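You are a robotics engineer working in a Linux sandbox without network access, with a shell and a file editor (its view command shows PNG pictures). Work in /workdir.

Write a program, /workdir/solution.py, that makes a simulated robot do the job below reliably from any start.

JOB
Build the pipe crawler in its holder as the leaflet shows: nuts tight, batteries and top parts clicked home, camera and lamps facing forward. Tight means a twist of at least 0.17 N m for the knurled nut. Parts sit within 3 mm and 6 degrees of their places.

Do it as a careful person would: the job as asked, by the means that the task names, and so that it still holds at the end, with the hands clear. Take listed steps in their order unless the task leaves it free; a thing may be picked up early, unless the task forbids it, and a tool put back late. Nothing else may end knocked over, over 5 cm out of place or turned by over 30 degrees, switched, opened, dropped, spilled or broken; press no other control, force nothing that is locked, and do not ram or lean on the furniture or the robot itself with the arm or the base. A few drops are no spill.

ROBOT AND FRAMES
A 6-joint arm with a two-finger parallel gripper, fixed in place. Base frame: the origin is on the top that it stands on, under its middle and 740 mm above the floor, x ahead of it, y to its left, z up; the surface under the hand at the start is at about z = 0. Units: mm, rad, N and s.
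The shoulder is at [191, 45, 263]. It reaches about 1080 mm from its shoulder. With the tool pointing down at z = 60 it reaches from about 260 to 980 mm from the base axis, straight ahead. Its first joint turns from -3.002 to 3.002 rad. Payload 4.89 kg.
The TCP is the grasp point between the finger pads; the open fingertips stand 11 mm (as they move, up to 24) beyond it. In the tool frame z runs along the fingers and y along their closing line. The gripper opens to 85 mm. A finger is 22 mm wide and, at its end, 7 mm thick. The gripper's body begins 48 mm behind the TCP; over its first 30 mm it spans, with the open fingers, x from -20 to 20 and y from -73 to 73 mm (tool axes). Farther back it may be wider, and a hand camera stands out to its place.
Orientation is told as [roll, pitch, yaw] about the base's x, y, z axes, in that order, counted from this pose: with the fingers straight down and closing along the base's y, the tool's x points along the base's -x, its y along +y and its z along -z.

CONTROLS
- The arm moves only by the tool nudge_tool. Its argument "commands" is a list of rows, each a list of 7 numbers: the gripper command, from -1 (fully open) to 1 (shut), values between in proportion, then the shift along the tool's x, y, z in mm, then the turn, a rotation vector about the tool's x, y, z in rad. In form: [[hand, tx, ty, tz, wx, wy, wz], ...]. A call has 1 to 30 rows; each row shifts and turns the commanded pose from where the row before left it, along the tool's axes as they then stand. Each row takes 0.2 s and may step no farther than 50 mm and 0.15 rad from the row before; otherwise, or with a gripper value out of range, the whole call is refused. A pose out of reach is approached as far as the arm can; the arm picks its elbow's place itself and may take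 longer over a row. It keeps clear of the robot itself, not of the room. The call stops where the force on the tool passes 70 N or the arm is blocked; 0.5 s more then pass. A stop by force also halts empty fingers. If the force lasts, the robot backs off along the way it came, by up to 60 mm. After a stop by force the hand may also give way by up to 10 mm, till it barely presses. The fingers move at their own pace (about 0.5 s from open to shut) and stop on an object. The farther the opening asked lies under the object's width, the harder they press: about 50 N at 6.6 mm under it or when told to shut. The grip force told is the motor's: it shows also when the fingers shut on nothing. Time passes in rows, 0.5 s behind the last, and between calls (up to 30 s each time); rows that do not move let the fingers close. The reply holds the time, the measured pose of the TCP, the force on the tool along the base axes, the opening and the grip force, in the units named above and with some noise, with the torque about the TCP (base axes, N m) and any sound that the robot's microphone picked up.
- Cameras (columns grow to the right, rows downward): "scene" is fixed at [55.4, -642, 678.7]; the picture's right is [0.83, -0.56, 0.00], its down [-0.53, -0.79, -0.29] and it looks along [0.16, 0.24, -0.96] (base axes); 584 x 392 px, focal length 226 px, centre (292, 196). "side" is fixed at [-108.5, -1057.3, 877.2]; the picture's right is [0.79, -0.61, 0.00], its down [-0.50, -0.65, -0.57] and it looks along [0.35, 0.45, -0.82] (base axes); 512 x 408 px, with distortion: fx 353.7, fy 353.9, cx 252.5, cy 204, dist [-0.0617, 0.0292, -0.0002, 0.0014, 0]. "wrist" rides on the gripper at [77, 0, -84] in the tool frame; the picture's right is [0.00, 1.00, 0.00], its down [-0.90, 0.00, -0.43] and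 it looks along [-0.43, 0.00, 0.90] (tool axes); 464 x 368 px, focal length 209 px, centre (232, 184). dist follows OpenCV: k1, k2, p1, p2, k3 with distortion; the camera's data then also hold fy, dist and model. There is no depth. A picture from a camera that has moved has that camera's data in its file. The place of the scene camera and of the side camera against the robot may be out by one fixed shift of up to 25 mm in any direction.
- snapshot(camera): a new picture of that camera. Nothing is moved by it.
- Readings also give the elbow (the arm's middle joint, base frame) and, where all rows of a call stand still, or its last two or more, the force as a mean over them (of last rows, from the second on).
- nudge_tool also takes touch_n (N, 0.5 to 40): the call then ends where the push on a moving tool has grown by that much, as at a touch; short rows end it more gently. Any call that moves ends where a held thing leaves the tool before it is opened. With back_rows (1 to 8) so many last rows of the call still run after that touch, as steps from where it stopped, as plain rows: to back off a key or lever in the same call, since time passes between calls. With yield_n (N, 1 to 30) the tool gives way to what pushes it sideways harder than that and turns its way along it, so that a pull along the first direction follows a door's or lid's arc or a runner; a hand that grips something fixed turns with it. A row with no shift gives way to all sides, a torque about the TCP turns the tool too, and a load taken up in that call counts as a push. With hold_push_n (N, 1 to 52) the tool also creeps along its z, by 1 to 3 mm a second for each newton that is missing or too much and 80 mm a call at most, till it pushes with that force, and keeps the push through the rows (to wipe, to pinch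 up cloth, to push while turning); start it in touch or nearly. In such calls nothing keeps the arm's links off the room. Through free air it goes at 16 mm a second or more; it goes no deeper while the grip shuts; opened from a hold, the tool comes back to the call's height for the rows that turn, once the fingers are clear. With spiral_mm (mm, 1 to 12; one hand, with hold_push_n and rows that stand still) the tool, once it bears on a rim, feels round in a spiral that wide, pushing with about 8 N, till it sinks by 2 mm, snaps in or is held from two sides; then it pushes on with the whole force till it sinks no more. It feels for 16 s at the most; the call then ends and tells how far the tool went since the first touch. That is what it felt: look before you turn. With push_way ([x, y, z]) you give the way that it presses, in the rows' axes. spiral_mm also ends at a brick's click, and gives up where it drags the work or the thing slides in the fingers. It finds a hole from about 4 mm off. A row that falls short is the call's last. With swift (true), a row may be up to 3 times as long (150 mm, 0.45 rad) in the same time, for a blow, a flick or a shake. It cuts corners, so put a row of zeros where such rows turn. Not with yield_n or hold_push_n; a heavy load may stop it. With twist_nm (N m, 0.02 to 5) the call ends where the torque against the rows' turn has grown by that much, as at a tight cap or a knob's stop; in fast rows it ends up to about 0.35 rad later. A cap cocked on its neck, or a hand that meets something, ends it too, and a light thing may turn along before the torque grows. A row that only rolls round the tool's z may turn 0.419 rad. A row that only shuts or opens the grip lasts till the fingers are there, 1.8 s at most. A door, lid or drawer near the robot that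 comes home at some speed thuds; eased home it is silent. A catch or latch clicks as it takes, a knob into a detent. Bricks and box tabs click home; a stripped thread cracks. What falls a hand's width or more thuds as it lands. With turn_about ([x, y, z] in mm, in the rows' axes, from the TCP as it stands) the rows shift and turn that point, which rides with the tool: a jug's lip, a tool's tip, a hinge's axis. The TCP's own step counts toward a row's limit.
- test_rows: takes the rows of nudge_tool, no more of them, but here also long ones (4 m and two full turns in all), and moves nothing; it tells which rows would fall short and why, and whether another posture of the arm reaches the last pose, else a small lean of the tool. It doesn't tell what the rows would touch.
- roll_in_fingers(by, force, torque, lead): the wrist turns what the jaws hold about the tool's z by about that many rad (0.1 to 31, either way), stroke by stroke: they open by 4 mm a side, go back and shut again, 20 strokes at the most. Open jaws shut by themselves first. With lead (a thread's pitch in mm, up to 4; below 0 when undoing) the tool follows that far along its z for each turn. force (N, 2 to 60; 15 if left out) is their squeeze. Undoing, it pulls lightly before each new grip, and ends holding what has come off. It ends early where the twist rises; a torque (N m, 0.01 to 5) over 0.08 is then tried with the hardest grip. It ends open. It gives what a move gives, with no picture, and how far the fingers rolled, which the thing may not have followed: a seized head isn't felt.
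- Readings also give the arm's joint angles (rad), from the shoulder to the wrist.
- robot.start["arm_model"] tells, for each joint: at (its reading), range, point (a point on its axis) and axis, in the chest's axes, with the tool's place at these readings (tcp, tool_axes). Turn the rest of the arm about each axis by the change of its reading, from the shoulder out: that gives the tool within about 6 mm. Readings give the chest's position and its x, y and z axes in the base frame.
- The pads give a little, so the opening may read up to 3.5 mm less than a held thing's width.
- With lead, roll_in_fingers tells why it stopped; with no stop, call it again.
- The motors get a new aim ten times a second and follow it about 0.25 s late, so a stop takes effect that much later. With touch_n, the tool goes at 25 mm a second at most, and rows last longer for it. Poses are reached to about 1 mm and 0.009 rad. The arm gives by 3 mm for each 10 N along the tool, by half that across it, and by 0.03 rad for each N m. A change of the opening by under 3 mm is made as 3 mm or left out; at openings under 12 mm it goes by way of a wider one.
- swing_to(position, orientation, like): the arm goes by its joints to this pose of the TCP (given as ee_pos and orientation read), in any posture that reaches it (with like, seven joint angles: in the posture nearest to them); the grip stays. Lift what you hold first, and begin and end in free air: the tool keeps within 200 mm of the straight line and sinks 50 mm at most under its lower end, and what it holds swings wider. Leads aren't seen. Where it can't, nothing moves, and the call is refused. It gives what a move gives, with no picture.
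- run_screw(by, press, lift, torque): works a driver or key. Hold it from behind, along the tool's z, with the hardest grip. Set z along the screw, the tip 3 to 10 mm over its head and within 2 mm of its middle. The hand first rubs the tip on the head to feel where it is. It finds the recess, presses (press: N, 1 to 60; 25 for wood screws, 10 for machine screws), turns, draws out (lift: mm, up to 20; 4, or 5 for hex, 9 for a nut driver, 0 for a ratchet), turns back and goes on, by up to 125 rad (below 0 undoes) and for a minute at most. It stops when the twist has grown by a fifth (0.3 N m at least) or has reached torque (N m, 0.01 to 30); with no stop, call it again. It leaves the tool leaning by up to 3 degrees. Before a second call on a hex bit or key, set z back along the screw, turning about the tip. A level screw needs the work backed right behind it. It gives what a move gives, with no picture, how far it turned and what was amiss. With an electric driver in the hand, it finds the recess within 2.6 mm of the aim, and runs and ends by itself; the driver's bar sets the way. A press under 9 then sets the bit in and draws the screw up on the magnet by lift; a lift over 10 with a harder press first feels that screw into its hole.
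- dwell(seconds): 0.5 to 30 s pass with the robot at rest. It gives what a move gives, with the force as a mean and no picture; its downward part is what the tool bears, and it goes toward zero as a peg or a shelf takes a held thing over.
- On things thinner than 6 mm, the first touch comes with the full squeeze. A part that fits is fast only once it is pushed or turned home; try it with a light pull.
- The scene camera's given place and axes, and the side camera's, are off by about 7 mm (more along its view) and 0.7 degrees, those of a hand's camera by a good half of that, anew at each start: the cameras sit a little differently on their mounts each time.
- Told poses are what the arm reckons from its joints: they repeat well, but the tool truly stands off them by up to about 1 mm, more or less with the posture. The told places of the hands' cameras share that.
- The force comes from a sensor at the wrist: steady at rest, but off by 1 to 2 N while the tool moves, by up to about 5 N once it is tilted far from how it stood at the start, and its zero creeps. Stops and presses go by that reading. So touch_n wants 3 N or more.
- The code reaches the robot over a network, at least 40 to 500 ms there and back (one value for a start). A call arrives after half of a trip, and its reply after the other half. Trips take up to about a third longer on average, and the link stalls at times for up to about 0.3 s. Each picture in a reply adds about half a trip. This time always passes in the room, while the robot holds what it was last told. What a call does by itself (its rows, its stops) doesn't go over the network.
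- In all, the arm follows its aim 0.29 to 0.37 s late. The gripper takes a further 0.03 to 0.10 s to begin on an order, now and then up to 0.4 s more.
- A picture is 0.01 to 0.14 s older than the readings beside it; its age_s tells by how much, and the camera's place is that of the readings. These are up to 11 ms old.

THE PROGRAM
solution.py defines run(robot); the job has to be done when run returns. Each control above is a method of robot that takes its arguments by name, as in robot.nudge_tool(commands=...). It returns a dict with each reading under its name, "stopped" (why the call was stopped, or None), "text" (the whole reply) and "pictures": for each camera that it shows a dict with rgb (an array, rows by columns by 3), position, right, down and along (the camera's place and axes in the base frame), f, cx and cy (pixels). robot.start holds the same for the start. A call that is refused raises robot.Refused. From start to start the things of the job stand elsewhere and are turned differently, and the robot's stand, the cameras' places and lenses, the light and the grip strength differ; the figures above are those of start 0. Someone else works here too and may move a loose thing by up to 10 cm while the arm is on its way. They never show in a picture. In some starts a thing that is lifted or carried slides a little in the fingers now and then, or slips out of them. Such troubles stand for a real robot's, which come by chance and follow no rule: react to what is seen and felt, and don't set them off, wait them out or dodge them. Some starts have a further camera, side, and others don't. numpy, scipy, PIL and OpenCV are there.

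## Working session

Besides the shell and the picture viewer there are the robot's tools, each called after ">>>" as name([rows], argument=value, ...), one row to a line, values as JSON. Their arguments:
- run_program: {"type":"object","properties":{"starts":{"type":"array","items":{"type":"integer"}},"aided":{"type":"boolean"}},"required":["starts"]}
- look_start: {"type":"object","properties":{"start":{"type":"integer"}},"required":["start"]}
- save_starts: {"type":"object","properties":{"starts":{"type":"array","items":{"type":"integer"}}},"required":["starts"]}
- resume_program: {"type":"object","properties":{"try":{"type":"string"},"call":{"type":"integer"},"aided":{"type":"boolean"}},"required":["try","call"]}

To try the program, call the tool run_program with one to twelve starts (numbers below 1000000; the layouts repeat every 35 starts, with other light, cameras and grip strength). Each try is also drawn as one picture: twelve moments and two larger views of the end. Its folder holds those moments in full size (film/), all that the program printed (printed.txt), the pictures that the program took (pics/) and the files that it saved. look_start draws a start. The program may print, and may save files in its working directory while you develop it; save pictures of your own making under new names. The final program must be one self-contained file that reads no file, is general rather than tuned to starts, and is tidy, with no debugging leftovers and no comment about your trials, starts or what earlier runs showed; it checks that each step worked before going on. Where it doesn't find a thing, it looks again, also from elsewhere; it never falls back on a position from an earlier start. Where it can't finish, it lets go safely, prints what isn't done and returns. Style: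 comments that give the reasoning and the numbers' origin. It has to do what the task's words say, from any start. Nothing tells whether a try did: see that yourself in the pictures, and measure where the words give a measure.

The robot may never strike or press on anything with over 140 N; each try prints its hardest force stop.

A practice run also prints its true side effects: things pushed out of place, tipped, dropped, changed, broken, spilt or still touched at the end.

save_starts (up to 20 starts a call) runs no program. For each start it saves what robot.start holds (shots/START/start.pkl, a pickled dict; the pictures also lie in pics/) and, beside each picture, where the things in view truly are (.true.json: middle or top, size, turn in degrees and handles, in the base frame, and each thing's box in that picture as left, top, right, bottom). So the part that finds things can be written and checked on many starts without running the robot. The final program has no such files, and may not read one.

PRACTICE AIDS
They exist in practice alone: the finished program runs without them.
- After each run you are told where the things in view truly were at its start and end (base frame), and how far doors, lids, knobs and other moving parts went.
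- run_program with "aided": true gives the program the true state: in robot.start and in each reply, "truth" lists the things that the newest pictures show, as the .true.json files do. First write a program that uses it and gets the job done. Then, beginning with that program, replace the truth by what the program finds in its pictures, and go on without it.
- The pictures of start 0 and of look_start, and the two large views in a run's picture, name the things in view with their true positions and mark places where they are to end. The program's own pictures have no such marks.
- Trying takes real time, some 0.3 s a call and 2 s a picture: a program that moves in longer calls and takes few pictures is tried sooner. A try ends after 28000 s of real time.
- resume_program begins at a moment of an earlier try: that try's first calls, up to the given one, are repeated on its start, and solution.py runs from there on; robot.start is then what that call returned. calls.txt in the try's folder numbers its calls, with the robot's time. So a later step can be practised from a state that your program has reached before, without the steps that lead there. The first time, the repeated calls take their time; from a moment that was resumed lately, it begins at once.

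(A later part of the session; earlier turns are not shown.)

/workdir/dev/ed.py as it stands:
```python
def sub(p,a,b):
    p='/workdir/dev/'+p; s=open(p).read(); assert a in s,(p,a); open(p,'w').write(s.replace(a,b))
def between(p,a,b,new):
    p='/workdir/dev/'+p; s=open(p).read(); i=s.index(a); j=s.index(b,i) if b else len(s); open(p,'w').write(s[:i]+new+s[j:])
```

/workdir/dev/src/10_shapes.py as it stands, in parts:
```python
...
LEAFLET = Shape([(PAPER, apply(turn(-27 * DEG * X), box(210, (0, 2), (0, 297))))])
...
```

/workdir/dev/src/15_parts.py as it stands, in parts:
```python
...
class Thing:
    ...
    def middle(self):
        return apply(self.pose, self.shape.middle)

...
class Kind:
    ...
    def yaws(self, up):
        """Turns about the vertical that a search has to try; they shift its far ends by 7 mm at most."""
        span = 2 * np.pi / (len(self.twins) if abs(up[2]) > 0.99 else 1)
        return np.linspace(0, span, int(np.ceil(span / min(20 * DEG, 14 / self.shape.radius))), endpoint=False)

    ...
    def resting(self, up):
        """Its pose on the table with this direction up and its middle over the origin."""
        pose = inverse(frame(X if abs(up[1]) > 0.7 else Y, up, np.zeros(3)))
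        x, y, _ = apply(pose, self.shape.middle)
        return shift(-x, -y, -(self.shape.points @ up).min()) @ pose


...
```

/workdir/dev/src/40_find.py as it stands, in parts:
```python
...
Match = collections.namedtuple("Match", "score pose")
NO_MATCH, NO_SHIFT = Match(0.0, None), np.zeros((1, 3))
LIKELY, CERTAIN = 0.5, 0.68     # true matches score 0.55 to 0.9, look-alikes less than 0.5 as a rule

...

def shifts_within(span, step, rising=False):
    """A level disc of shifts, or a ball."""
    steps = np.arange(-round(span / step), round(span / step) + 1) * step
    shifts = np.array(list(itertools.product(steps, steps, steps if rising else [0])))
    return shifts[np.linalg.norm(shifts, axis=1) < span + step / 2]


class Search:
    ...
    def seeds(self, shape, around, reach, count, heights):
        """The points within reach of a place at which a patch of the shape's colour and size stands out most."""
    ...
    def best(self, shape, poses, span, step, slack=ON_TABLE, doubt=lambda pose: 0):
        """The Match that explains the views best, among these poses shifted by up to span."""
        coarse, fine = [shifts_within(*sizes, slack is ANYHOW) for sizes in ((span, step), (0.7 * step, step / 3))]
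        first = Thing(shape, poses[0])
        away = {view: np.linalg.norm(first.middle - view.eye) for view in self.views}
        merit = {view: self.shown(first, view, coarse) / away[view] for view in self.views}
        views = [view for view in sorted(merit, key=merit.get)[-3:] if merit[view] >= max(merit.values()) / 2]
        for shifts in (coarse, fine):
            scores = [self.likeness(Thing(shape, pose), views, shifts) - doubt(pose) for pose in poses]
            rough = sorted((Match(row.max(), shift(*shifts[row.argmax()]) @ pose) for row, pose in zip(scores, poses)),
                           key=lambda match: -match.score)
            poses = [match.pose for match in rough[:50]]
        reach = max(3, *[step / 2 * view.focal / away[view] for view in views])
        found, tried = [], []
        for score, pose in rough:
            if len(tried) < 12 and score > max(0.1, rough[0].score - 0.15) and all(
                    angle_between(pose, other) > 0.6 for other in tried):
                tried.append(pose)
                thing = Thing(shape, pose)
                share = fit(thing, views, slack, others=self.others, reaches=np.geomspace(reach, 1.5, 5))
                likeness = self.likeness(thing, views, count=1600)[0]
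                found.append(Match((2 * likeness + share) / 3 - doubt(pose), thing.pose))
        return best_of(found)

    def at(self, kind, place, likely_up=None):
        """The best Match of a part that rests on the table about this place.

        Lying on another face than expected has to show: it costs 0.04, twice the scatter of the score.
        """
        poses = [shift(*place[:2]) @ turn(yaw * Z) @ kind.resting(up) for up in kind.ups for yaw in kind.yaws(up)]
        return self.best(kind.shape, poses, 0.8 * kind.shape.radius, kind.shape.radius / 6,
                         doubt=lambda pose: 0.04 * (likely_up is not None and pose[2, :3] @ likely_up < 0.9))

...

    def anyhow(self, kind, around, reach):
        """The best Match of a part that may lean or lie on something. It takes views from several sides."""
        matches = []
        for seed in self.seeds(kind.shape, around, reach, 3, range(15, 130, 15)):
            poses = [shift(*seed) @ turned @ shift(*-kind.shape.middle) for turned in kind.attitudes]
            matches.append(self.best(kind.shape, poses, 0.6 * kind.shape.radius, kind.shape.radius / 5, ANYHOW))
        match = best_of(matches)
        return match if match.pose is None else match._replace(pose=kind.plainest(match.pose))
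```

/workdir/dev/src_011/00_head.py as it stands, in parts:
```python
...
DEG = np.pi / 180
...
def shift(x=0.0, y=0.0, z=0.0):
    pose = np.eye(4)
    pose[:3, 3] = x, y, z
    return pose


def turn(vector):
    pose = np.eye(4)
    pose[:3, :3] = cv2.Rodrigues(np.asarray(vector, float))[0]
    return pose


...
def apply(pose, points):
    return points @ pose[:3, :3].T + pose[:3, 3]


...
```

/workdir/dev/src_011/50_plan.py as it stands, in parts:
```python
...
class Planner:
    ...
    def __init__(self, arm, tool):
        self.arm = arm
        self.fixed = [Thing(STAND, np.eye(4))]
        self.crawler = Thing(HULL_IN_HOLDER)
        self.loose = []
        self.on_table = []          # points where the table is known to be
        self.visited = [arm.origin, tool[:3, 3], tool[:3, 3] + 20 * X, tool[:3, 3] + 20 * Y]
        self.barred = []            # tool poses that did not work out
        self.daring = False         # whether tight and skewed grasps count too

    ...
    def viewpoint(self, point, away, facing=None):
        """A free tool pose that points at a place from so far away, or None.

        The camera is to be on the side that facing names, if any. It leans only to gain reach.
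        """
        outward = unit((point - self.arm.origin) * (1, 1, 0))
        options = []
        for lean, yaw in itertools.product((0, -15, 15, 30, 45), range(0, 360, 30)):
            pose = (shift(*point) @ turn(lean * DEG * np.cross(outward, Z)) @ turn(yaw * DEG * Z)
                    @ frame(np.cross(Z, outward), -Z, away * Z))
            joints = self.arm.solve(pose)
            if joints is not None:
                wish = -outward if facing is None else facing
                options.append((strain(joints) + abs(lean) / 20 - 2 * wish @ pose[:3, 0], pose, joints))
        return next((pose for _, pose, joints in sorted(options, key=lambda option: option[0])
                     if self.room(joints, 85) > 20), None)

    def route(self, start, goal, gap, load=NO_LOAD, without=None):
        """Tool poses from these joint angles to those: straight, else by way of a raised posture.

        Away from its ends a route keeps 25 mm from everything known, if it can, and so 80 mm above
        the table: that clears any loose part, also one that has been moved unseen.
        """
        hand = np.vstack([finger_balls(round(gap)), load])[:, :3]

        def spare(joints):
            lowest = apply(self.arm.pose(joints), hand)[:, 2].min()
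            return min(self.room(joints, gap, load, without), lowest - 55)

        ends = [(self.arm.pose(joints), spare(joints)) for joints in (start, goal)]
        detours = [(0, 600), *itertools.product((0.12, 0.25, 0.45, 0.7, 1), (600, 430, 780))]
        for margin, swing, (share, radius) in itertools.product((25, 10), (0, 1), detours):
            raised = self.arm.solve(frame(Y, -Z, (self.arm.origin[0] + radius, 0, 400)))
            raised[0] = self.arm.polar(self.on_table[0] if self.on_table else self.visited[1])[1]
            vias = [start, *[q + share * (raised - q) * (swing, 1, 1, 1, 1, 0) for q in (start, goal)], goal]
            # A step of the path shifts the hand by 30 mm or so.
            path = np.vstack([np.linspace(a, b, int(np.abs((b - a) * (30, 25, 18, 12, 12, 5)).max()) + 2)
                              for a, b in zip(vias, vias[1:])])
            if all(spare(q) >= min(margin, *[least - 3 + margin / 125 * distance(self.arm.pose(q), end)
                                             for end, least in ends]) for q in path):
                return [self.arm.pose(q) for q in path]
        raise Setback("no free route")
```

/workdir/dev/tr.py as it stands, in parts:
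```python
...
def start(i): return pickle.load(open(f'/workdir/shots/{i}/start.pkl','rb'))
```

View /workdir/start0/pics/000_scene.png

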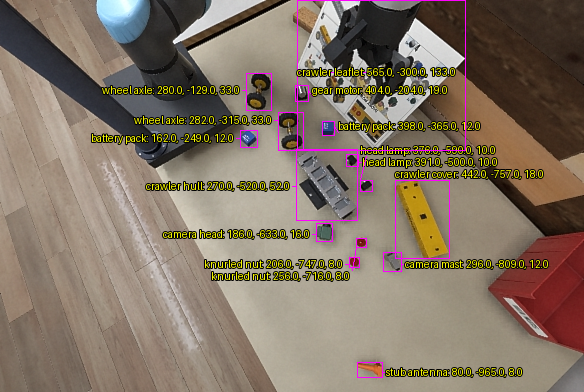

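```bash
cd /workdir; ls runs runs/011_start4; cut -c1-260 runs/011_start4/printed.txt | head -150; cat dev/thull.py dev/tparts.py dev/tloc.py
```

```text
runs:
003_start0
004_start0
005_start0
006_start0
007_start0
008_start11
009_start11
010_start0
011_start0
011_start4

runs/011_start4:
calls.txt
film
film.png
pics
pics.pkl
printed.txt
solution.py
#13 t=25 calibrate [ 0.   2.9 -3.5] [ 0.3 -0.4 -0.2] hull [ 595.02 -283.04   -0.02]
#27 t=44 calibrate [ 0.8  2.7 -3. ] [ 0.3 -0.6 -0.1] hull [ 595.06 -283.08   -0.28]
13 parts
   locate wheel axle share 0.76 vs truth [ 0.9 -0.7  0. ] tilt 0
#32 t=54 measure_held [ 2.1 -0.6 -1.1] [ 0.  -2.7 -0.2] share 0.71
#33 t=56 take wheel axle seat gap 16.8 of 16 lean 0 r 299 
   #34 t=58.2 nudge {} d=[0. 0. 0.] F=[-0.4, 0.1, -2.1] gap=16.8 
#35 t=58 measure_held [ 2.4 -0.6 -1.2] [ 0.  -3.3 -0.2] share 0.73
#35 t=58 measure_seat [ 0.1 -0.1 -0. ] [-0. -0.  0.]
   #37 t=64.3 nudge {touch_n: 4} d=[-0.   0.4 -0.6] F=[0.2, 0.3, 0.9] gap=16.8 stopped in row 17: TOUCH
   locate wheel axle share 0.77 vs truth [ 1.  -0.6 -0. ] tilt 0
#46 t=78 measure_held [-0.2 -0.6 -0.7] [ 0.  -1.7 -0.1] share 0.72
#47 t=80 take wheel axle seat gap 16.8 of 16 lean 0 r 389 
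#49 t=83 measure_held [-0.1 -0.7 -0.8] [-0.  -1.9 -0.1] share 0.75
#49 t=83 measure_seat [-0.1 -0.1 -0.1] [0.  0.  0.1]
   #51 t=88.2 nudge {touch_n: 4} d=[-0.3  0.3  6.8] F=[0.0, 1.4, -0.9] gap=16.8 stopped in row 12: TOUCH
   #52 t=90.2 nudge {hold_push_n: 10} d=[-0.1 -0.2 -0.3] F=[-3.1, 2.1, 7.1] gap=16.8 
   locate gear motor share 0.84 vs truth [ 0.9 -1.  -0.6] tilt 0
#62 t=105 measure_held [-0.3 -0.7 -2.1] [ 0.  -1.1 -0. ] share 0.69
#63 t=107 take gear motor seat gap 33.9 of 34 lean 0 r 471 
#65 t=112 measure_held [-2.2 -0.5 -0.4] [ 0.1  2.1 -0.1] share 0.71
#65 t=112 measure_seat [ 0.7 -0.1  0. ] [ 0.  -0.  -0.1]
   locate battery pack share 0.84 vs truth [ 0.8 -0.1 -0. ] tilt 90
#76 t=134 measure_held [-0.2 -0.5  1.1] [-0.1 -1.8 -0. ] share 0.70
#77 t=135 take battery pack move gap 36.0 of 35.8 lean 0 r 439 
#79 t=137 measure_held [-0.4 -0.4  1.4] [-0.  -1.9  0. ] share 0.70
   #81 t=141.3 nudge {touch_n: 4} d=[512.5 -29.2  26.3] F=[0.3, 0.0, 0.4] gap=36.0 stopped in row 8: TOUCH
   locate battery pack share 0.81 vs truth [ 0.9 -0.3  0. ] tilt 90
#88 t=155 measure_held [-1.5 -0.3  0.7] [ 0.  -3.  -0.1] share 0.68
#89 t=157 take battery pack move gap 36.0 of 35.8 lean 0 r 600 
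#91 t=159 measure_held [-2.9 -0.5  0.8] [ 0.   1.5 -0.1] share 0.77
   #93 t=163.4 nudge {touch_n: 4} d=[ 419.2 -420.2   25.2] F=[-0.2, 0.2, 0.0] gap=36.0 stopped in row 10: TOUCH
   locate battery pack share 0.85 vs truth [ 0.5 -0.1 -0. ] tilt 90
#100 t=179 measure_held [-1.8 -0.7  1.1] [ 0.   2.2 -0.1] share 0.76
#101 t=181 take battery pack move gap 36.0 of 35.8 lean 21 r 551 
#103 t=186 measure_held [-2.  -0.5  2.1] [-0.   0.9 -0. ] share 0.68
   #105 t=190.4 nudge {touch_n: 4} d=[ 384.3 -368.5   26.6] F=[4.0, 1.7, 1.0] gap=36.0 stopped in row 8: TOUCH
   locate battery pack share 0.92 vs truth [ 0.9 -0.5 -0.7] tilt 0
#112 t=203 measure_held [ 0.5 -0.6 -0.5] [ 0.  -1.6 -0. ] share 0.73
#113 t=205 take battery pack seat gap 36.0 of 35.8 lean 0 r 476 
   #114 t=207.3 nudge {} d=[ 568.6 -256.7  155.4] F=[0.5, 0.8, -0.9] gap=36.0 
#115 t=207 measure_held [ 0.1 -0.7 -1.3] [ 0.   2.1 -0. ] share 0.71
#115 t=207 measure_seat [-0.2  0.1 -0.1] [-0.  -0.   0.1]
   #117 t=211.5 nudge {touch_n: 4} d=[-0.2 -0.6 13.4] F=[-0.1, -0.1, -0.7] gap=36.0 stopped in row 9: TOUCH
   #118 t=220.8 nudge {hold_push_n: 50, spiral_mm: 3} d=[ 0.8 -0.2 -0.2] F=[-0.9, 0.5, 0.7] gap=36.0 the tool went since the first touch: [0.8, 0.4, -12.2] | heard: snap | stopped in row 5: it sank and bears again, or is held from two sides; RESET
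   locate battery pack share 0.85 vs truth [ 1.6 -0.8  0. ] tilt 90
#127 t=234 measure_held [-0.2 -0.4  2.2] [-0.  -1.1 -0. ] share 0.74
#128 t=236 take battery pack move gap 36.0 of 35.8 lean 49 r 450 
#130 t=241 measure_held [ 0.1 -0.5  1.6] [ 0.  -0.4 -0. ] share 0.73
   #132 t=244.6 nudge {touch_n: 4} d=[524.2 -89.6  33.4] F=[-1.9, -1.1, -1.7] gap=36.0 stopped in row 8: TOUCH
   locate battery pack share 0.89 vs truth [ 1.2 -1.3 -0.7] tilt 0
#139 t=256 measure_held [ 0.1 -0.5 -0.4] [ 0. -2.  0.] share 0.68
#140 t=258 take battery pack seat gap 36.0 of 35.8 lean 0 r 477 
#142 t=260 measure_held [-0.2 -0.4 -0.1] [-0.  -1.9  0. ] share 0.66
#142 t=260 measure_seat [-0.2  0.2 -0. ] [ 0.  -0.  -0.2]
   #144 t=264.8 nudge {touch_n: 4} d=[-0.1 -0.2 12.9] F=[0.0, -0.1, -0.2] gap=36.0 stopped in row 9: TOUCH
   #145 t=274.2 nudge {hold_push_n: 50, spiral_mm: 3} d=[ 0.9  0.5 -0.1] F=[-2.1, 2.0, 1.1] gap=36.0 the tool went since the first touch: [1.3, 0.5, -11.8] | heard: snap | stopped in row 5: it sank and bears again, or is held from two sides; RESET
   locate cover share 0.86 vs truth [ 1.  -0.3 -0.8] tilt 0
#154 t=288 measure_held [-0.4 -0.7  1.3] [ 0.  -0.3 -0. ] share 0.84
#155 t=290 take cover move gap 58.1 of 58 lean 14 r 957 
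#157 t=294 measure_held [-0.5 -0.7  1.4] [-0.  -0.3  0.1] share 0.84
   #159 t=297.9 nudge {touch_n: 4} d=[ 419.  -375.3   26. ] F=[-1.1, -0.8, -1.5] gap=58.1 stopped in row 9: TOUCH
   locate cover share 0.88 vs truth [ 0.9 -0.4 -0.9] tilt 0
#166 t=309 measure_held [-0.2 -0.7  0.3] [ 0.  -0.4 -0. ] share 0.80
#167 t=311 take cover seat gap 58.1 of 58 lean 0 r 551 
   #168 t=313.3 nudge {} d=[ 595.8 -283.4  155.6] F=[-0.4, 0.5, -2.1] gap=58.1 
#169 t=313 measure_held [-0.1 -0.7  0.5] [ 0.  -0.4 -0.1] share 0.80
#169 t=313 measure_seat [0. 0. 0.] [-0. -0. -0.]
   #171 t=322.0 nudge {touch_n: 4} d=[ 0.1  0.1 -0. ] F=[-0.1, -0.1, -0.9] gap=58.1 stopped in row 30: TOUCH
   locate knurled nut share 0.92 vs truth [ 1.6 -0.3 -0.4] tilt 0
#180 t=335 measure_held [-1.4 -0.8 -1.2] [-0.   2.7  0. ] share 0.95
#181 t=338 take knurled nut seat gap 23.1 of 25.4 lean 0 r 548 
#183 t=340 measure_held [-1.8 -0.7 -0.3] [-0.   1.8  0. ] share 0.87
#183 t=340 measure_seat [-0.5 -1.4 -0. ] [-0.   0.   0.7]
   #184 t=341.6 nudge {} d=[ 0.4 -0.2 15.2] F=[-0.1, -0.6, -0.2] gap=23.1 
   #185 t=343.6 nudge {touch_n: 4} d=[ 0.7 -0.3 10. ] F=[-0.3, 0.2, 0.1] gap=23.1 stopped in row 7: TOUCH
   #186 t=351.3 nudge {hold_push_n: 8, spiral_mm: 3} d=[-0.7  1.7  4.8] F=[1.8, 0.6, -0.3] gap=23.1 the tool went since the first touch: [-1.1, 2.0, -5.0] | stopped in row 5: it sank and bears again, or is held from two sides; RESET
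   #187 t=410.9 roll_ {by: 31, force: 15, torque: 0.25, lead: 1.0} d=[-1.   0.4  2.3] F=[-0.3, -0.2, 0.0] gap=35.3 fingers rolled: 17.279 | strokes: 7
   #188 t=469.9 roll_ {by: 31, force: 15, torque: 0.25, lead: 1.0} d=[-0.9  1.1 -1.4] F=[-0.2, -0.1, -0.2] gap=34.6 fingers rolled: 15.708 | strokes: 6
   #189 t=504.0 roll_ {by: 31, force: 15, torque: 0.25, lead: 1.0} d=[-0.7  1.1 -1.9] F=[-0.3, 0.3, -0.9] gap=34.6 fingers rolled: 4.712 | strokes: 4 | stopped: the twist at the wrist rose to the torque asked for
     twist [0.0, 0.07, 0.23] [-0.007, -0.007, -1.192]
   locate knurled nut share 0.94 vs truth [ 1.3 -0.6 -0.4] tilt 0
#200 t=519 measure_held [-1.4 -0.7 -1. ] [-0.   2.2 -0. ] share 0.89
#201 t=521 take knurled nut seat gap 24.8 of 25.4 lean 0 r 443 
   #202 t=523.5 nudge {} d=[ 637.6 -324.9  184.1] F=[-0.5, -0.2, -0.6] gap=24.8 
#203 t=524 measure_held [-1.  -0.6 -1.3] [-0.  2. -0.] share 0.76
#203 t=524 measure_seat [ 0.8 -0.6 -0. ] [-0.   0.  -0.5]
   #204 t=525.6 nudge {} d=[ 0.   0.  14.8] F=[-0.4, -0.2, -0.1] gap=24.8 
   #205 t=527.5 nudge {touch_n: 4} d=[ 0.  -0.1 10. ] F=[0.8, 0.4, 0.1] gap=24.8 stopped in row 7: TOUCH
   #206 t=531.5 nudge {hold_push_n: 8, spiral_mm: 3} d=[-0.5  2.4  5.1] F=[0.5, -1.0, 0.5] gap=24.8 the tool went since the first touch: [-0.6, 2.7, -5.0] | stopped in row 5: it sank and bears again, or is held from two sides; RESET
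   #207 t=594.2 roll_ {by: 31, force: 15, torque: 0.25, lead: 1.0} d=[-0.3  2.   2.5] F=[-0.1, 0.0, 0.6] gap=37.4 fingers rolled: 17.279 | strokes: 7
   #208 t=654.1 roll_ {by: 31, force: 15, torque: 0.25, lead: 1.0} d=[-0.4  1.8 -0.1] F=[-0.2, 0.0, -0.2] gap=37.4 fingers rolled: 15.708 | strokes: 6
   #209 t=688.0 roll_ {by: 31, force: 15, torque: 0.25, lead: 1.0} d=[-1.5  1.5 -0.7] F=[-0.2, 0.5, 0.0] gap=37.1 fingers rolled: 4.573 | strokes: 4 | stopped: the twist at the wrist rose to the torque asked for
     twist [-0.06, 0.05, 0.36] [-0.003, 0.002, -1.149]
   locate camera mast share 0.78 vs truth [ 0.7 -0.8 -0.3] tilt 101
#220 t=706 measure_held [-0.7 -0.6  0.4] [ 0.  -1.7 -0.1] share 0.71
#221 t=708 take camera mast move gap 28.0 of 27.6 lean 14 r 956 
#223 t=712 measure_held [-0.5 -0.7  0.2] [ 0.  -1.7 -0.1] share 0.77
   #225 t=716.4 nudge {touch_n: 4} d=[ 404.1 -426.4   28.5] F=[-0.5, -0.7, 0.2] gap=28.0 stopped in row 9: TOUCH
   locate camera mast share 0.85 vs truth [ 0.5 -0.6 -0.4] tilt 101
#232 t=732 measure_held [-2.5 -1.1  0.7] [-0.   0.9 -0.1] share 0.73
#233 t=735 take camera mast move gap 28.0 of 27.6 lean 35 r 552 
#235 t=740 measure_held [-1.5 -1.1  0. ] [-0.1 -0.1 -0.2] share 0.70
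   #237 t=743.9 nudge {touch_n: 4} d=[ 383.1 -366.8   23.5] F=[3.0, 2.6, 0.6] gap=28.0 stopped in row 9: TOUCH
   locate camera mast share 0.86 vs truth [ 1.3 -0.7 -0.3] tilt 0
#244 t=756 measure_held [-1.1 -0.6  0.9] [ 0.   1.3 -0.1] share 0.74
#245 t=758 take camera mast seat gap 17.8 of 17.2 lean 0 r 476 
   #246 t=760.4 nudge {} d=[ 594.6 -283.3  195.2] F=[-0.7, -0.5, -0.5] gap=17.8 
#247 t=760 measure_held [ 0.6 -0.6 -0.9] [-0.1 -0.6 -0. ] share 0.75
#247 t=760 measure_seat [-0.7  1.3  0.1] [-0.   0.  -0.6]
   #248 t=762.6 nudge {} d=[-0.8  0.  11.6] F=[-1.0, 0.2, -0.5] gap=17.8 
   #249 t=765.5 nudge {touch_n: 4} d=[-0.5 -0.2  0.3] F=[-0.3, 0.6, 0.8] gap=17.8 stopped in row 11: TOUCH
   #250 t=773.1 nudge {hold_push_n: 50, spiral_mm: 3} d=[-0.7 -0.7 -1.2] F=[-0.1, 0.1, 0.2] gap=17.8 the tool went since the first touch: [-0.3, -0.3, -1.3] | heard: snap | stopped in row 5: it sank and bears again, or is held from two sides; RESET
   locate camera head share 0.81 vs truth [ 1.1 -0.3 -0.1] tilt 90
#259 t=790 measure_held [-1.5 -0.7  1. ] [ 0.1 -0.1 -0.1] share 0.82
#260 t=792 take camera head move gap 44.8 of 44.8 lean 6 r 667 
#262 t=796 measure_held [-1.4 -0.7  0.6] [ 0.1 -0.2 -0.1] share 0.82
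   #264 t=800.1 nudge {touch_n: 4} d=[ 708.1 -205.2   26.7] F=[0.7, 0.4, 0.3] gap=44.8 stopped in row 10: TOUCH
   locate camera head share 0.89 vs truth [ 0.4 -0.4 -0.2] tilt 90
#271 t=816 measure_held [-3.1 -0.6  1.7] [ 0.1  0.1 -0.1] share 0.83
#272 t=818 take camera head move gap 44.8 of 44.8 lean 35 r 676 
#274 t=824 measure_held [-2.8 -0.6  1.5] [-0.  -0.1 -0.1] share 0.89
   #276 t=828.1 nudge {touch_n: 4} d=[ 649.1 -159.5   32.7] F=[2.5, 2.0, 1.0] gap=44.8 stopped in row 8: TOUCH
   locate camera head share 0.80 vs truth [ 0.7 -0.4 -0.2] tilt 0
#283 t=841 measure_held [-1.6 -0.4  1. ] [ 0.  -0.1 -0. ] share 0.79
#284 t=843 take camera head seat gap 31.8 of 32 lean 0 r 601 
#286 t=846 measure_held [-1.6 -0.6  1. ] [ 0.  -0.3  0. ] share 0.83
#286 t=846 measure_seat [-0.7  0.9  0.1] [-0.   0.  -0.6]
   #287 t=848.0 nudge {} d=[ 0.1  0.3 12.8] F=[-0.1, 0.4, -0.7] gap=31.8 
   #288 t=849.8 nudge {touch_n: 4} d=[-0.3  0.4  8.2] F=[-0.1, 0.6, -1.1] gap=31.8 stopped in row 6: TOUCH
   #289 t=859.7 nudge {hold_push_n: 50, spiral_mm: 3} d=[ 0.6 -0.3 -0.5] F=[-0.3, 0.6, 1.7] gap=31.8 the tool went since the first touch: [0.9, -0.6, -8.2] | heard: snap | stopped in row 5: it sank and bears again, or is held from two sides; RESET
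   locate antenna share 0.77 vs truth [ 0.5 -0.2  0.7] tilt 98
#298 t=872 measure_held [-0.8 -1.2 -1.6] [-0.1  2.8 -0.2] share 0.67
#299 t=874 take antenna move gap 22.0 of 21.8 lean 35 r 711 
#301 t=878 measure_held [-1.9 -1.2  0.4] [-0.2  1.6 -0.3] share 0.75
   #303 t=882.2 nudge {touch_n: 4} d=[ 434.3 -426.    24. ] F=[3.1, 2.1, 1.0] gap=22.0 stopped in row 9: TOUCH
   locate antenna share 0.84 vs truth [ 1.4 -0.2 -0.3] tilt 0
#310 t=894 measure_held [ 0.3 -0.7 -1. ] [-0.  1. -0.] share 0.79
#311 t=896 take antenna seat gap 22.0 of 21.8 lean 0 r 551 
   #312 t=898.7 nudge {} d=[ 528.6 -218.   183.6] F=[-0.3, -0.4, -0.4] gap=22.0 
#313 t=899 measure_held [-0.6 -0.7  0. ] [0.1 2.1 0. ] share 0.78
#313 t=899 measure_seat [-0.3  0.6  0.1] [-0.  0. -0.]
   #314 t=900.9 nudge {} d=[ 0.5  0.  12. ] F=[-0.2, 0.1, 0.1] gap=22.0 
   #315 t=902.8 nudge {touch_n: 4} d=[-0.1  0.3  6.7] F=[-0.2, 0.5, 0.3] gap=22.0 stopped in row 7: TOUCH
   #316 t=911.4 nudge {hold_push_n: 50, spiral_mm: 3} d=[-1.6  0.9 -0.9] F=[0.4, 0.1, -1.5] gap=22.0 the tool went since the first touch: [-1.6, 0.8, -2.2] | heard: snap | stopped in row 5: it sank and bears again, or is held from two sides; RESET
   locate head lamp share 0.81 vs truth [ 0.7 -0.8 -0. ] tilt 90
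#325 t=926 measure_held [-1.7 -1.   0.4] [-0.   1.4 -0.1] share 0.84
#326 t=928 take head lamp move gap 24.1 of 24 lean 21 r 733 
#328 t=933 measure_held [-2.3 -1.   4. ] [-0.  -2.9 -0.1] share 0.83
   #330 t=937.3 nudge {touch_n: 4} d=[ 468.7 -429.4   23.6] F=[3.1, 1.7, 1.3] gap=24.1 stopped in row 9: TOUCH
from load import *
for i in eval(sys.argv[1]):
    s=start(i); hand=Hand(type('R',(),{'start':s})); work=hand.pose[:3,3]*(1,1,0); t0=time.time()
    robot=[Thing(gripper_shape(85),hand.pose),Thing(STAND,np.eye(4))]
    h=[t for t in truth(i)+(truth(i%35) if 0 else []) if t['name']=='crawler hull']; H=truth_pose(h[0]) if h else None
    out=[]
    for cam in ('scene','wrist'):
        v=ColourView(s['pictures'][cam],work,robot=robot); S=Search([v],[])
        c=[(*S.best(HULL_IN_HOLDER,[shift(*seed)@turn(y*DEG*Z) for y in range(0,180,9)],shifts_within(60,12)),k) for k,seed in enumerate(S.seeds(HULL_IN_HOLDER,work,550,6,35))]
        c.sort(key=lambda e:-e[0])
        if not c: out.append('none'); continue
        if H is None and cam=='scene': H=c[0][1]; out.append('(no truth)')
        bad=[x for x in c if distance(x[1],H)>60]; good=[x for x in c if distance(x[1],H)<=60]
        out.append(f"{cam} "+(f"{good[0][0]:.2f} k{good[0][2]} d{distance(good[0][1],H):.0f} a{min(angle_between(good[0][1],H),np.pi-angle_between(good[0][1],H))/DEG:.0f}" if good else 'MISS')+f" false {bad[0][0] if bad else 0:.2f}")
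    print(i,' | '.join(out),f'{time.time()-t0:.1f}s')
from load import *
for run in sys.argv[1:]:
    D=pics(run); P=[p for p in D['pics'] if p['name']=='survey']; nxt=D['pics'][len(P)]; H=nxt['crawler']
    for p in P: p['err']=nxt['err']; p['crawler']=H
    t0=time.time(); V=[cview_of(p,D['start']) for p in P]; T=[t for p in P for t in p['truth']]+D['start']['truth']
    hull=Thing(HULL_IN_HOLDER,H); S=Search(V[:2],[hull],False)
    L=[S.best(LEAFLET,[H@turn(k*np.pi*Z)@shift(0,200)@turn(y*DEG*Z) for y in range(-12,13,6)],380,20) for k in (0,1)]
    lt=[t for t in T if t['name']=='crawler leaflet']
    print(run,'leaflet',[round(m.score,2) for m in L],(inverse(truth_pose(lt[0]))@L[0].pose)[:2,3] if lt else '',f'{time.time()-t0:.1f}s')
    known=[hull,Thing(LEAFLET,L[0].pose)]; S=Search(V,known,False)
    B=[S.best(BIN,[shift(*s[:2])@turn(y*DEG*Z) for y in range(0,180,10)],90,15) for s in S.seeds(BIN,H[:3,3],900,2,[80])]
    print(' bin',[(round(m.score,2),(inverse(H)@m.pose)[:2,3].round()) for m in B if m.pose is not None],[(apply(inverse(H),np.array(t['centre'])).round(),t['size']) for p in D['pics'] for t in p['truth'] if t['name']=='parts bin'][:1])
    S=Search(V,known); print([len(k.attitudes) for k in ALL])
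    for kind in ALL:
        t0=time.time(); M=S.near(kind,H[:3,3],650,5,kind.ups[0])
        print(' ',kind.name.ljust(13),f'{time.time()-t0:.1f}s',*['| %.2f %.0f %.0f'%(m.score,*perr(kind,m.pose,T)[:2]) for m in M if m.pose is not None])
from load import *
# every truth part fully visible in close views: recognise with no prior on the resting face
st={}
for run in sys.argv[1:]:
    D=pics(run)
    for p in D['pics']:
        if p['cam']!='wrist' or not p['name'].startswith('locate'): continue
        kind=[k for k in ALL if k.name==p['name'][7:]][0]; v=cview_of(p,D['start']); T=p['truth']
        ts=[t for t in T if KINDS.get(t['name']) is kind and t['foot_top_z'][0]<3]
        if not ts: continue
        aim=apply(v.tool,85*Z); t=min(ts,key=lambda t:np.linalg.norm(t['centre']-aim))
        others=[Thing(HULL_IN_HOLDER,p['crawler'])]+[Thing(KINDS[x['name']].shape,truth_pose(x)) for x in T if x is not t and x['name'] in KINDS]
        t0=time.time(); m=Search([v],others).at(kind,np.array(t['centre'])+(4,-3,0))
        e=perr(kind,m.pose,[t]) if m.pose is not None else (99,99)
        st.setdefault(kind.name,[]).append(f"{m.score:.2f}"+(f"[{run[-2:]}#{p['n']} {e[0]:.0f} {e[1]:.0f}]" if e[0]>2.5 or e[1]>4 else ''))
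for k,v in st.items(): print(k.ljust(13),*v)
```

```bash
cd /workdir/dev; cp -r src src_ctx4_before; cat > /tmp/e.py <<'EOF'
from ed import *
# ---- find
sub('src/40_find.py','''LIKELY, CERTAIN = 0.5, 0.68     # true matches score 0.55 to 0.9, look-alikes less than 0.5 as a rule''',
'''# A thing that is there scores 0.55 to 0.9, a look-alike under 0.5 as a rule, bare bench under 0.2.
FAINT, LIKELY, CERTAIN = 0.35, 0.52, 0.68
SCATTER = 0.04      # by how much one reading of the pictures has to beat a likelier one''')
between('src/40_find.py','    def at(self, kind','    def anyhow','''    def upright(self, shape, around, reach, count):
        """Matches of a long thing that stands on the table and looks the same from both ends."""
        turns = [turn(yaw * DEG * Z) for yaw in range(0, 180, 9)]
        return [self.best(shape, [shift(*seed[:2]) @ turned for turned in turns], shape.radius / 2, shape.radius / 10)
                for seed in self.seeds(shape, around, reach, count, [1.2 * shape.middle[2]])]

    def at(self, kind, place):
        """The best Match of a part that rests on the table about this place, likeliest on its usual face."""
        poses = [shift(*place[:2]) @ turn(yaw * Z) @ kind.resting(up) for up in kind.ups for yaw in kind.yaws(up)]
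        return self.best(kind.shape, poses, 0.8 * kind.shape.radius, kind.shape.radius / 6,
                         doubt=lambda pose: SCATTER / 2 * (pose[2, :3] @ kind.ups[0] < 0.9))

    def near(self, kind, around, reach, count):
        """Matches of a part on the table, at the likeliest places within reach of a point."""
        height = 1.3 * apply(kind.resting(kind.ups[0]), kind.shape.middle)[2]
        return [self.at(kind, seed) for seed in self.seeds(kind.shape, around, reach, count, [height])]

''')
sub('src/40_find.py','''def shifts_within''','''def ranked(matches, least):
    return sorted((match for match in matches if match.score > least), key=lambda match: -match.score)


def shifts_within''')
sub('src/40_find.py','''            rough = sorted((Match(row.max(), shift(*shifts[row.argmax()]) @ pose) for row, pose in zip(scores, poses)),
                           key=lambda match: -match.score)''','''            rough = ranked((Match(row.max(), shift(*shifts[row.argmax()]) @ pose)
                            for row, pose in zip(scores, poses)), -np.inf)''')
# ---- plan
sub('src/50_plan.py','''        self.barred = []  ''','''        self.clutter = LEAFLET.high[2]      # how high the things may be that haven't been seen
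        self.barred = []  ''')
sub('src/50_plan.py','lowest - 55)','lowest - self.clutter)')
sub('src/50_plan.py','''            if joints is not None:
                wish''','''            if joints is not None and pose[2, 3] > self.clutter + 30:
                wish''')
sub('src/50_plan.py','''        Away from its ends a route keeps 25 mm from everything known, if it can, and so 80 mm above
        the table: that clears any loose part, also one that has been moved unseen.''','''        Away from its ends a route keeps 25 mm from everything known, if it can, and as much above
        the clutter: that clears any loose part, also one that has been moved unseen.''')
EOF
python3 /tmp/e.py
python3 - <<'EOF'
import pickle
for i in range(55):
    s=pickle.load(open(f'/workdir/shots/{i}/start.pkl','rb'))
    if i==0: print(s.keys())
    print(i,[(c,p['rgb'].shape[:2],round(p['f']),'D'*('dist' in p)) for c,p in s['pictures'].items()]) if i%6==0 or any('dist' in s['pictures'][c] for c in ('scene','wrist')) or 'scene' not in s['pictures'] else None
EOF
grep -h -i "left the\|thud\|nothing" /workdir/runs/0*/printed.txt | cut -c1-330 | head -20
```

```text
dict_keys(['stopped', 'text', 't', 'ee_pos', 'orientation', 'contact_force', 'moment', 'finger_gap', 'finger_force', 'joint angles', 'elbow', 'chest position', 'chest axes', 'pictures', 'arm_model'])
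0 [('scene', (392, 584), 226, ''), ('wrist', (368, 464), 209, ''), ('side', (408, 512), 354, 'D')]
6 [('scene', (392, 584), 227, ''), ('wrist', (368, 464), 209, ''), ('side', (408, 512), 391, 'D')]
12 [('scene', (392, 584), 225, ''), ('wrist', (368, 464), 209, ''), ('side', (408, 512), 403, 'D')]
18 [('scene', (392, 584), 223, ''), ('wrist', (368, 464), 209, ''), ('side', (408, 512), 415, 'D')]
24 [('scene', (392, 584), 240, ''), ('wrist', (368, 464), 209, ''), ('side', (408, 512), 393, 'D')]
30 [('scene', (392, 584), 227, ''), ('wrist', (368, 464), 209, ''), ('side', (408, 512), 405, 'D')]
36 [('scene', (392, 584), 285, ''), ('wrist', (368, 464), 209, ''), ('side', (408, 512), 514, 'D')]
42 [('scene', (392, 584), 281, ''), ('wrist', (368, 464), 209, ''), ('side', (408, 512), 359, 'D')]
48 [('scene', (392, 584), 292, ''), ('wrist', (368, 464), 209, ''), ('side', (408, 512), 417, 'D')]
54 [('scene', (392, 584), 234, ''), ('wrist', (368, 464), 209, ''), ('side', (408, 512), 514, 'D')]
   #32 t=70.3 nudge {} d=[0. 0. 0.] F=[-0.2, -0.3, -0.9] gap=0.0 joints allow a turn about the tool's z of: [3.84, -2.094] | stopped in row 7: the held thing left the tool; the commanded pose is now the measured one
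<run_path>.Setback: the arm did not get there (stopped in row 7: the held thing left the tool; the commanded pose is now the measured one)
   #32 t=55.2 nudge {} d=[0. 0. 0.] F=[0.1, -0.5, 0.3] gap=0.0 stopped in row 5: the held thing left the tool; the commanded pose is now the measured one
setback: the arm did not get there (stopped in row 5: the held thing left the tool; the commanded pose is now the measured one)
   #94 t=204.3 nudge {} d=[ 426.7 -214.1  181.8] F=[-0.1, -0.5, -3.8] gap=0.0 heard: thud | stopped in row 11: the held thing left the tool; the commanded pose is now the measured one
setback: the arm did not get there (stopped in row 11: the held thing left the tool; the commanded pose is now the measured one)
   #199 t=456.8 roll_ {'by': 31, 'force': 15, 'torque': 0.25, 'lead': 1.0} d=[ 1.7  1.  18.1] F=[-0.3, 0.4, 0.0] gap=0.0 fingers rolled: 1.047 | strokes: 1 | stopped: the grip shut on nothing
   #200 t=459.3 roll_ {'by': 31, 'force': 15, 'torque': 0.25, 'lead': 1.0} d=[ 1.7  1.  18.1] F=[-0.3, 0.2, -0.2] gap=0.0 fingers rolled: 0.0 | strokes: 0 | stopped: the jaws are shut, and hold nothing
   #201 t=461.9 roll_ {'by': 31, 'force': 15, 'torque': 0.25, 'lead': 1.0} d=[ 1.7  1.  18.1] F=[-0.3, 0.3, 0.0] gap=0.0 fingers rolled: 0.0 | strokes: 0 | stopped: the jaws are shut, and hold nothing
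   #202 t=464.4 roll_ {'by': 31, 'force': 15, 'torque': 0.25, 'lead': 1.0} d=[ 1.7  1.  18.1] F=[-0.4, 0.2, 0.0] gap=0.0 fingers rolled: 0.0 | strokes: 0 | stopped: the jaws are shut, and hold nothing
   #203 t=466.9 roll_ {'by': 31, 'force': 15, 'torque': 0.25, 'lead': 1.0} d=[ 1.7  1.  18.1] F=[-0.4, 0.2, -0.1] gap=0.0 fingers rolled: 0.0 | strokes: 0 | stopped: the jaws are shut, and hold nothing
   #204 t=469.5 roll_ {'by': 31, 'force': 15, 'torque': 0.25, 'lead': 1.0} d=[ 1.7  1.  18.1] F=[-0.4, 0.3, 0.0] gap=0.0 fingers rolled: 0.0 | strokes: 0 | stopped: the jaws are shut, and hold nothingTraceback (most recent call last):
  File "/tmp/e.py", line 1, in <module>
    from ed import *
ModuleNotFoundError: No module named 'ed'
```

```bash
cd /workdir/dev; PYTHONPATH=. python3 /tmp/e.py; grep -B9 -m1 "shut on nothing" /workdir/runs/0*/printed.txt | cut -c1-330; echo; sed -n 150,200p /workdir/runs/011_start4/printed.txt | cut -c1-250; grep -h "setback\|moved\|differs" /workdir/runs/01*/printed.txt | cut -c1-250
```

```text
/workdir/runs/010_start0/printed.txt-   #180 t=404.0 nudge {'touch_n': 4} d=[ 0.2 -0.9 15.9] F=[-0.5, 0.0, -1.8] gap=57.9 stopped in row 22: TOUCH
/workdir/runs/010_start0/printed.txt-   #181 t=407.1 nudge {'hold_push_n': 10} d=[ 0.3 -1.2 -0.3] F=[-0.5, 2.2, 6.8] gap=57.9 
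/workdir/runs/010_start0/printed.txt-   locate knurled nut share 0.91 vs truth [-0.4  0.6 -0.4] tilt 0
/workdir/runs/010_start0/printed.txt-#191 t=426 measure_held [-0.4  0.4 -0.9] [-0.   2.6 -0. ] share 0.84
/workdir/runs/010_start0/printed.txt-#192 t=428 take knurled nut seat gap 24.8 of 25.4 lean 0 r 742 
/workdir/runs/010_start0/printed.txt-#194 t=431 measure_held [-0.9  0.4 -0.1] [-0.   1.9  0. ] share 0.84
/workdir/runs/010_start0/printed.txt-#194 t=431 measure_crawler [-1.5  0.1  0. ] [-0.   0.  -0.2]
/workdir/runs/010_start0/printed.txt-   #196 t=436.6 nudge {'touch_n': 4} d=[-0.5  0.1 10.2] F=[0.2, 0.0, 1.0] gap=24.8 stopped in row 7: TOUCH
/workdir/runs/010_start0/printed.txt-   #197 t=438.7 nudge {'hold_push_n': 6} d=[-0.5  0.  10.2] F=[-0.2, 1.3, 5.8] gap=24.8 
/workdir/runs/010_start0/printed.txt:   #199 t=456.8 roll_ {'by': 31, 'force': 15, 'torque': 0.25, 'lead': 1.0} d=[ 1.7  1.  18.1] F=[-0.3, 0.4, 0.0] gap=0.0 fingers rolled: 1.047 | strokes: 1 | stopped: the grip shut on nothing

   #330 t=937.3 nudge {touch_n: 4} d=[ 468.7 -429.4   23.6] F=[3.1, 1.7, 1.3] gap=24.1 stopped in row 9: TOUCH
   locate head lamp share 0.82 vs truth [ 0.7 -1.1 -0.2] tilt 0
#337 t=950 measure_held [ 1.  -0.7  0.8] [-0.1 -1.8 -0. ] share 0.88
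#338 t=951 take head lamp seat gap 24.1 of 24 lean 0 r 575 
#340 t=955 measure_held [ 0.9 -0.7  1. ] [-0.  -2.1 -0.1] share 0.89
#340 t=955 measure_seat [-0.6 -0.  -0.1] [-0.  -0.  -0.2]
   #341 t=956.9 nudge {} d=[ 0.3  0.2 12.1] F=[-0.5, 0.7, -0.4] gap=24.1 
   #342 t=958.8 nudge {touch_n: 4} d=[ 0.2 -0.3  8.2] F=[-0.1, -0.2, 0.1] gap=24.1 stopped in row 7: TOUCH
   #343 t=964.3 nudge {hold_push_n: 50, spiral_mm: 3} d=[ 0.4  1.9 -0. ] F=[-1.3, -0.2, 3.5] gap=24.1 the tool went since the first touch: [0.0, 2.4, -8.0] | heard: snap | stopped in row 5: it sank and bears again, or is held from two sides; RESET
   locate head lamp share 0.86 vs truth [ 1.3 -1.6 -0.1] tilt 90
#352 t=979 measure_held [-0.5 -0.7 -2.3] [-0.   1.7 -0. ] share 0.89
#353 t=982 take head lamp move gap 24.1 of 24 lean 28 r 834 
#355 t=986 measure_held [-0.6 -0.7 -2.3] [-0.   1.8  0. ] share 0.85
   #357 t=990.2 nudge {touch_n: 4} d=[ 468.5 -429.7   23.1] F=[2.3, 1.7, 1.3] gap=24.1 stopped in row 11: TOUCH
   locate head lamp share 0.77 vs truth [ 1.1 -0.4 -0.2] tilt 0
#364 t=1003 measure_held [ 0.4 -0.7  0.6] [-0.1 -1.  -0. ] share 0.83
#365 t=1005 take head lamp seat gap 24.1 of 24 lean 0 r 577 
#367 t=1008 measure_held [-0.3 -0.7  1.1] [-0.1 -0.4 -0. ] share 0.85
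#367 t=1008 measure_seat [-0.7  0.2  0. ] [-0.  -0.  -0.1]
   #368 t=1010.1 nudge {} d=[ 0.1 -0.1 11.9] F=[0.1, 0.2, -0.1] gap=24.1 
   #369 t=1012.0 nudge {touch_n: 4} d=[-0.2 -0.2  7.6] F=[0.1, 0.3, 0.4] gap=24.1 stopped in row 7: TOUCH
   #370 t=1017.5 nudge {hold_push_n: 50, spiral_mm: 3} d=[ 0.5  2.  -0.5] F=[-1.4, 0.8, 3.2] gap=24.1 the tool went since the first touch: [0.5, 2.6, -8.0] | heard: snap | stopped in row 5: it sank and bears again, or is held from two sides; RESET
cpu 16 pics 101
setback: the fingers missed the camera mast
setback: the fingers missed the camera mast
setback: the fingers missed the camera mast
setback: the fingers missed the camera mast
setback: the fingers missed the camera mast
setback: the fingers missed the camera mast
setback: the fingers missed the camera mast
setback: the fingers missed the camera mast
setback: the fingers missed the camera mast
setback: the fingers missed the camera head, gap 0.0 for 44.8
   moved {'name': 'camera head', 'centre': [163.0, -680.0, 16.0], 'size': [45.0, 32.0, 40.0], 'yaw': 63.0, 'tilt': 90, 'foot_top_z': [0.0, 32.0]}
   truth differs 0.000259246533848383 {'name': 'camera head', 'centre': [163.0, -680.0, 16.0], 'size': [45.0, 32.0, 40.0], 'yaw': 63.0, 'tilt': 90, 'foot_top_z': [0.0, 32.0]} 0.8021284515351336
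```

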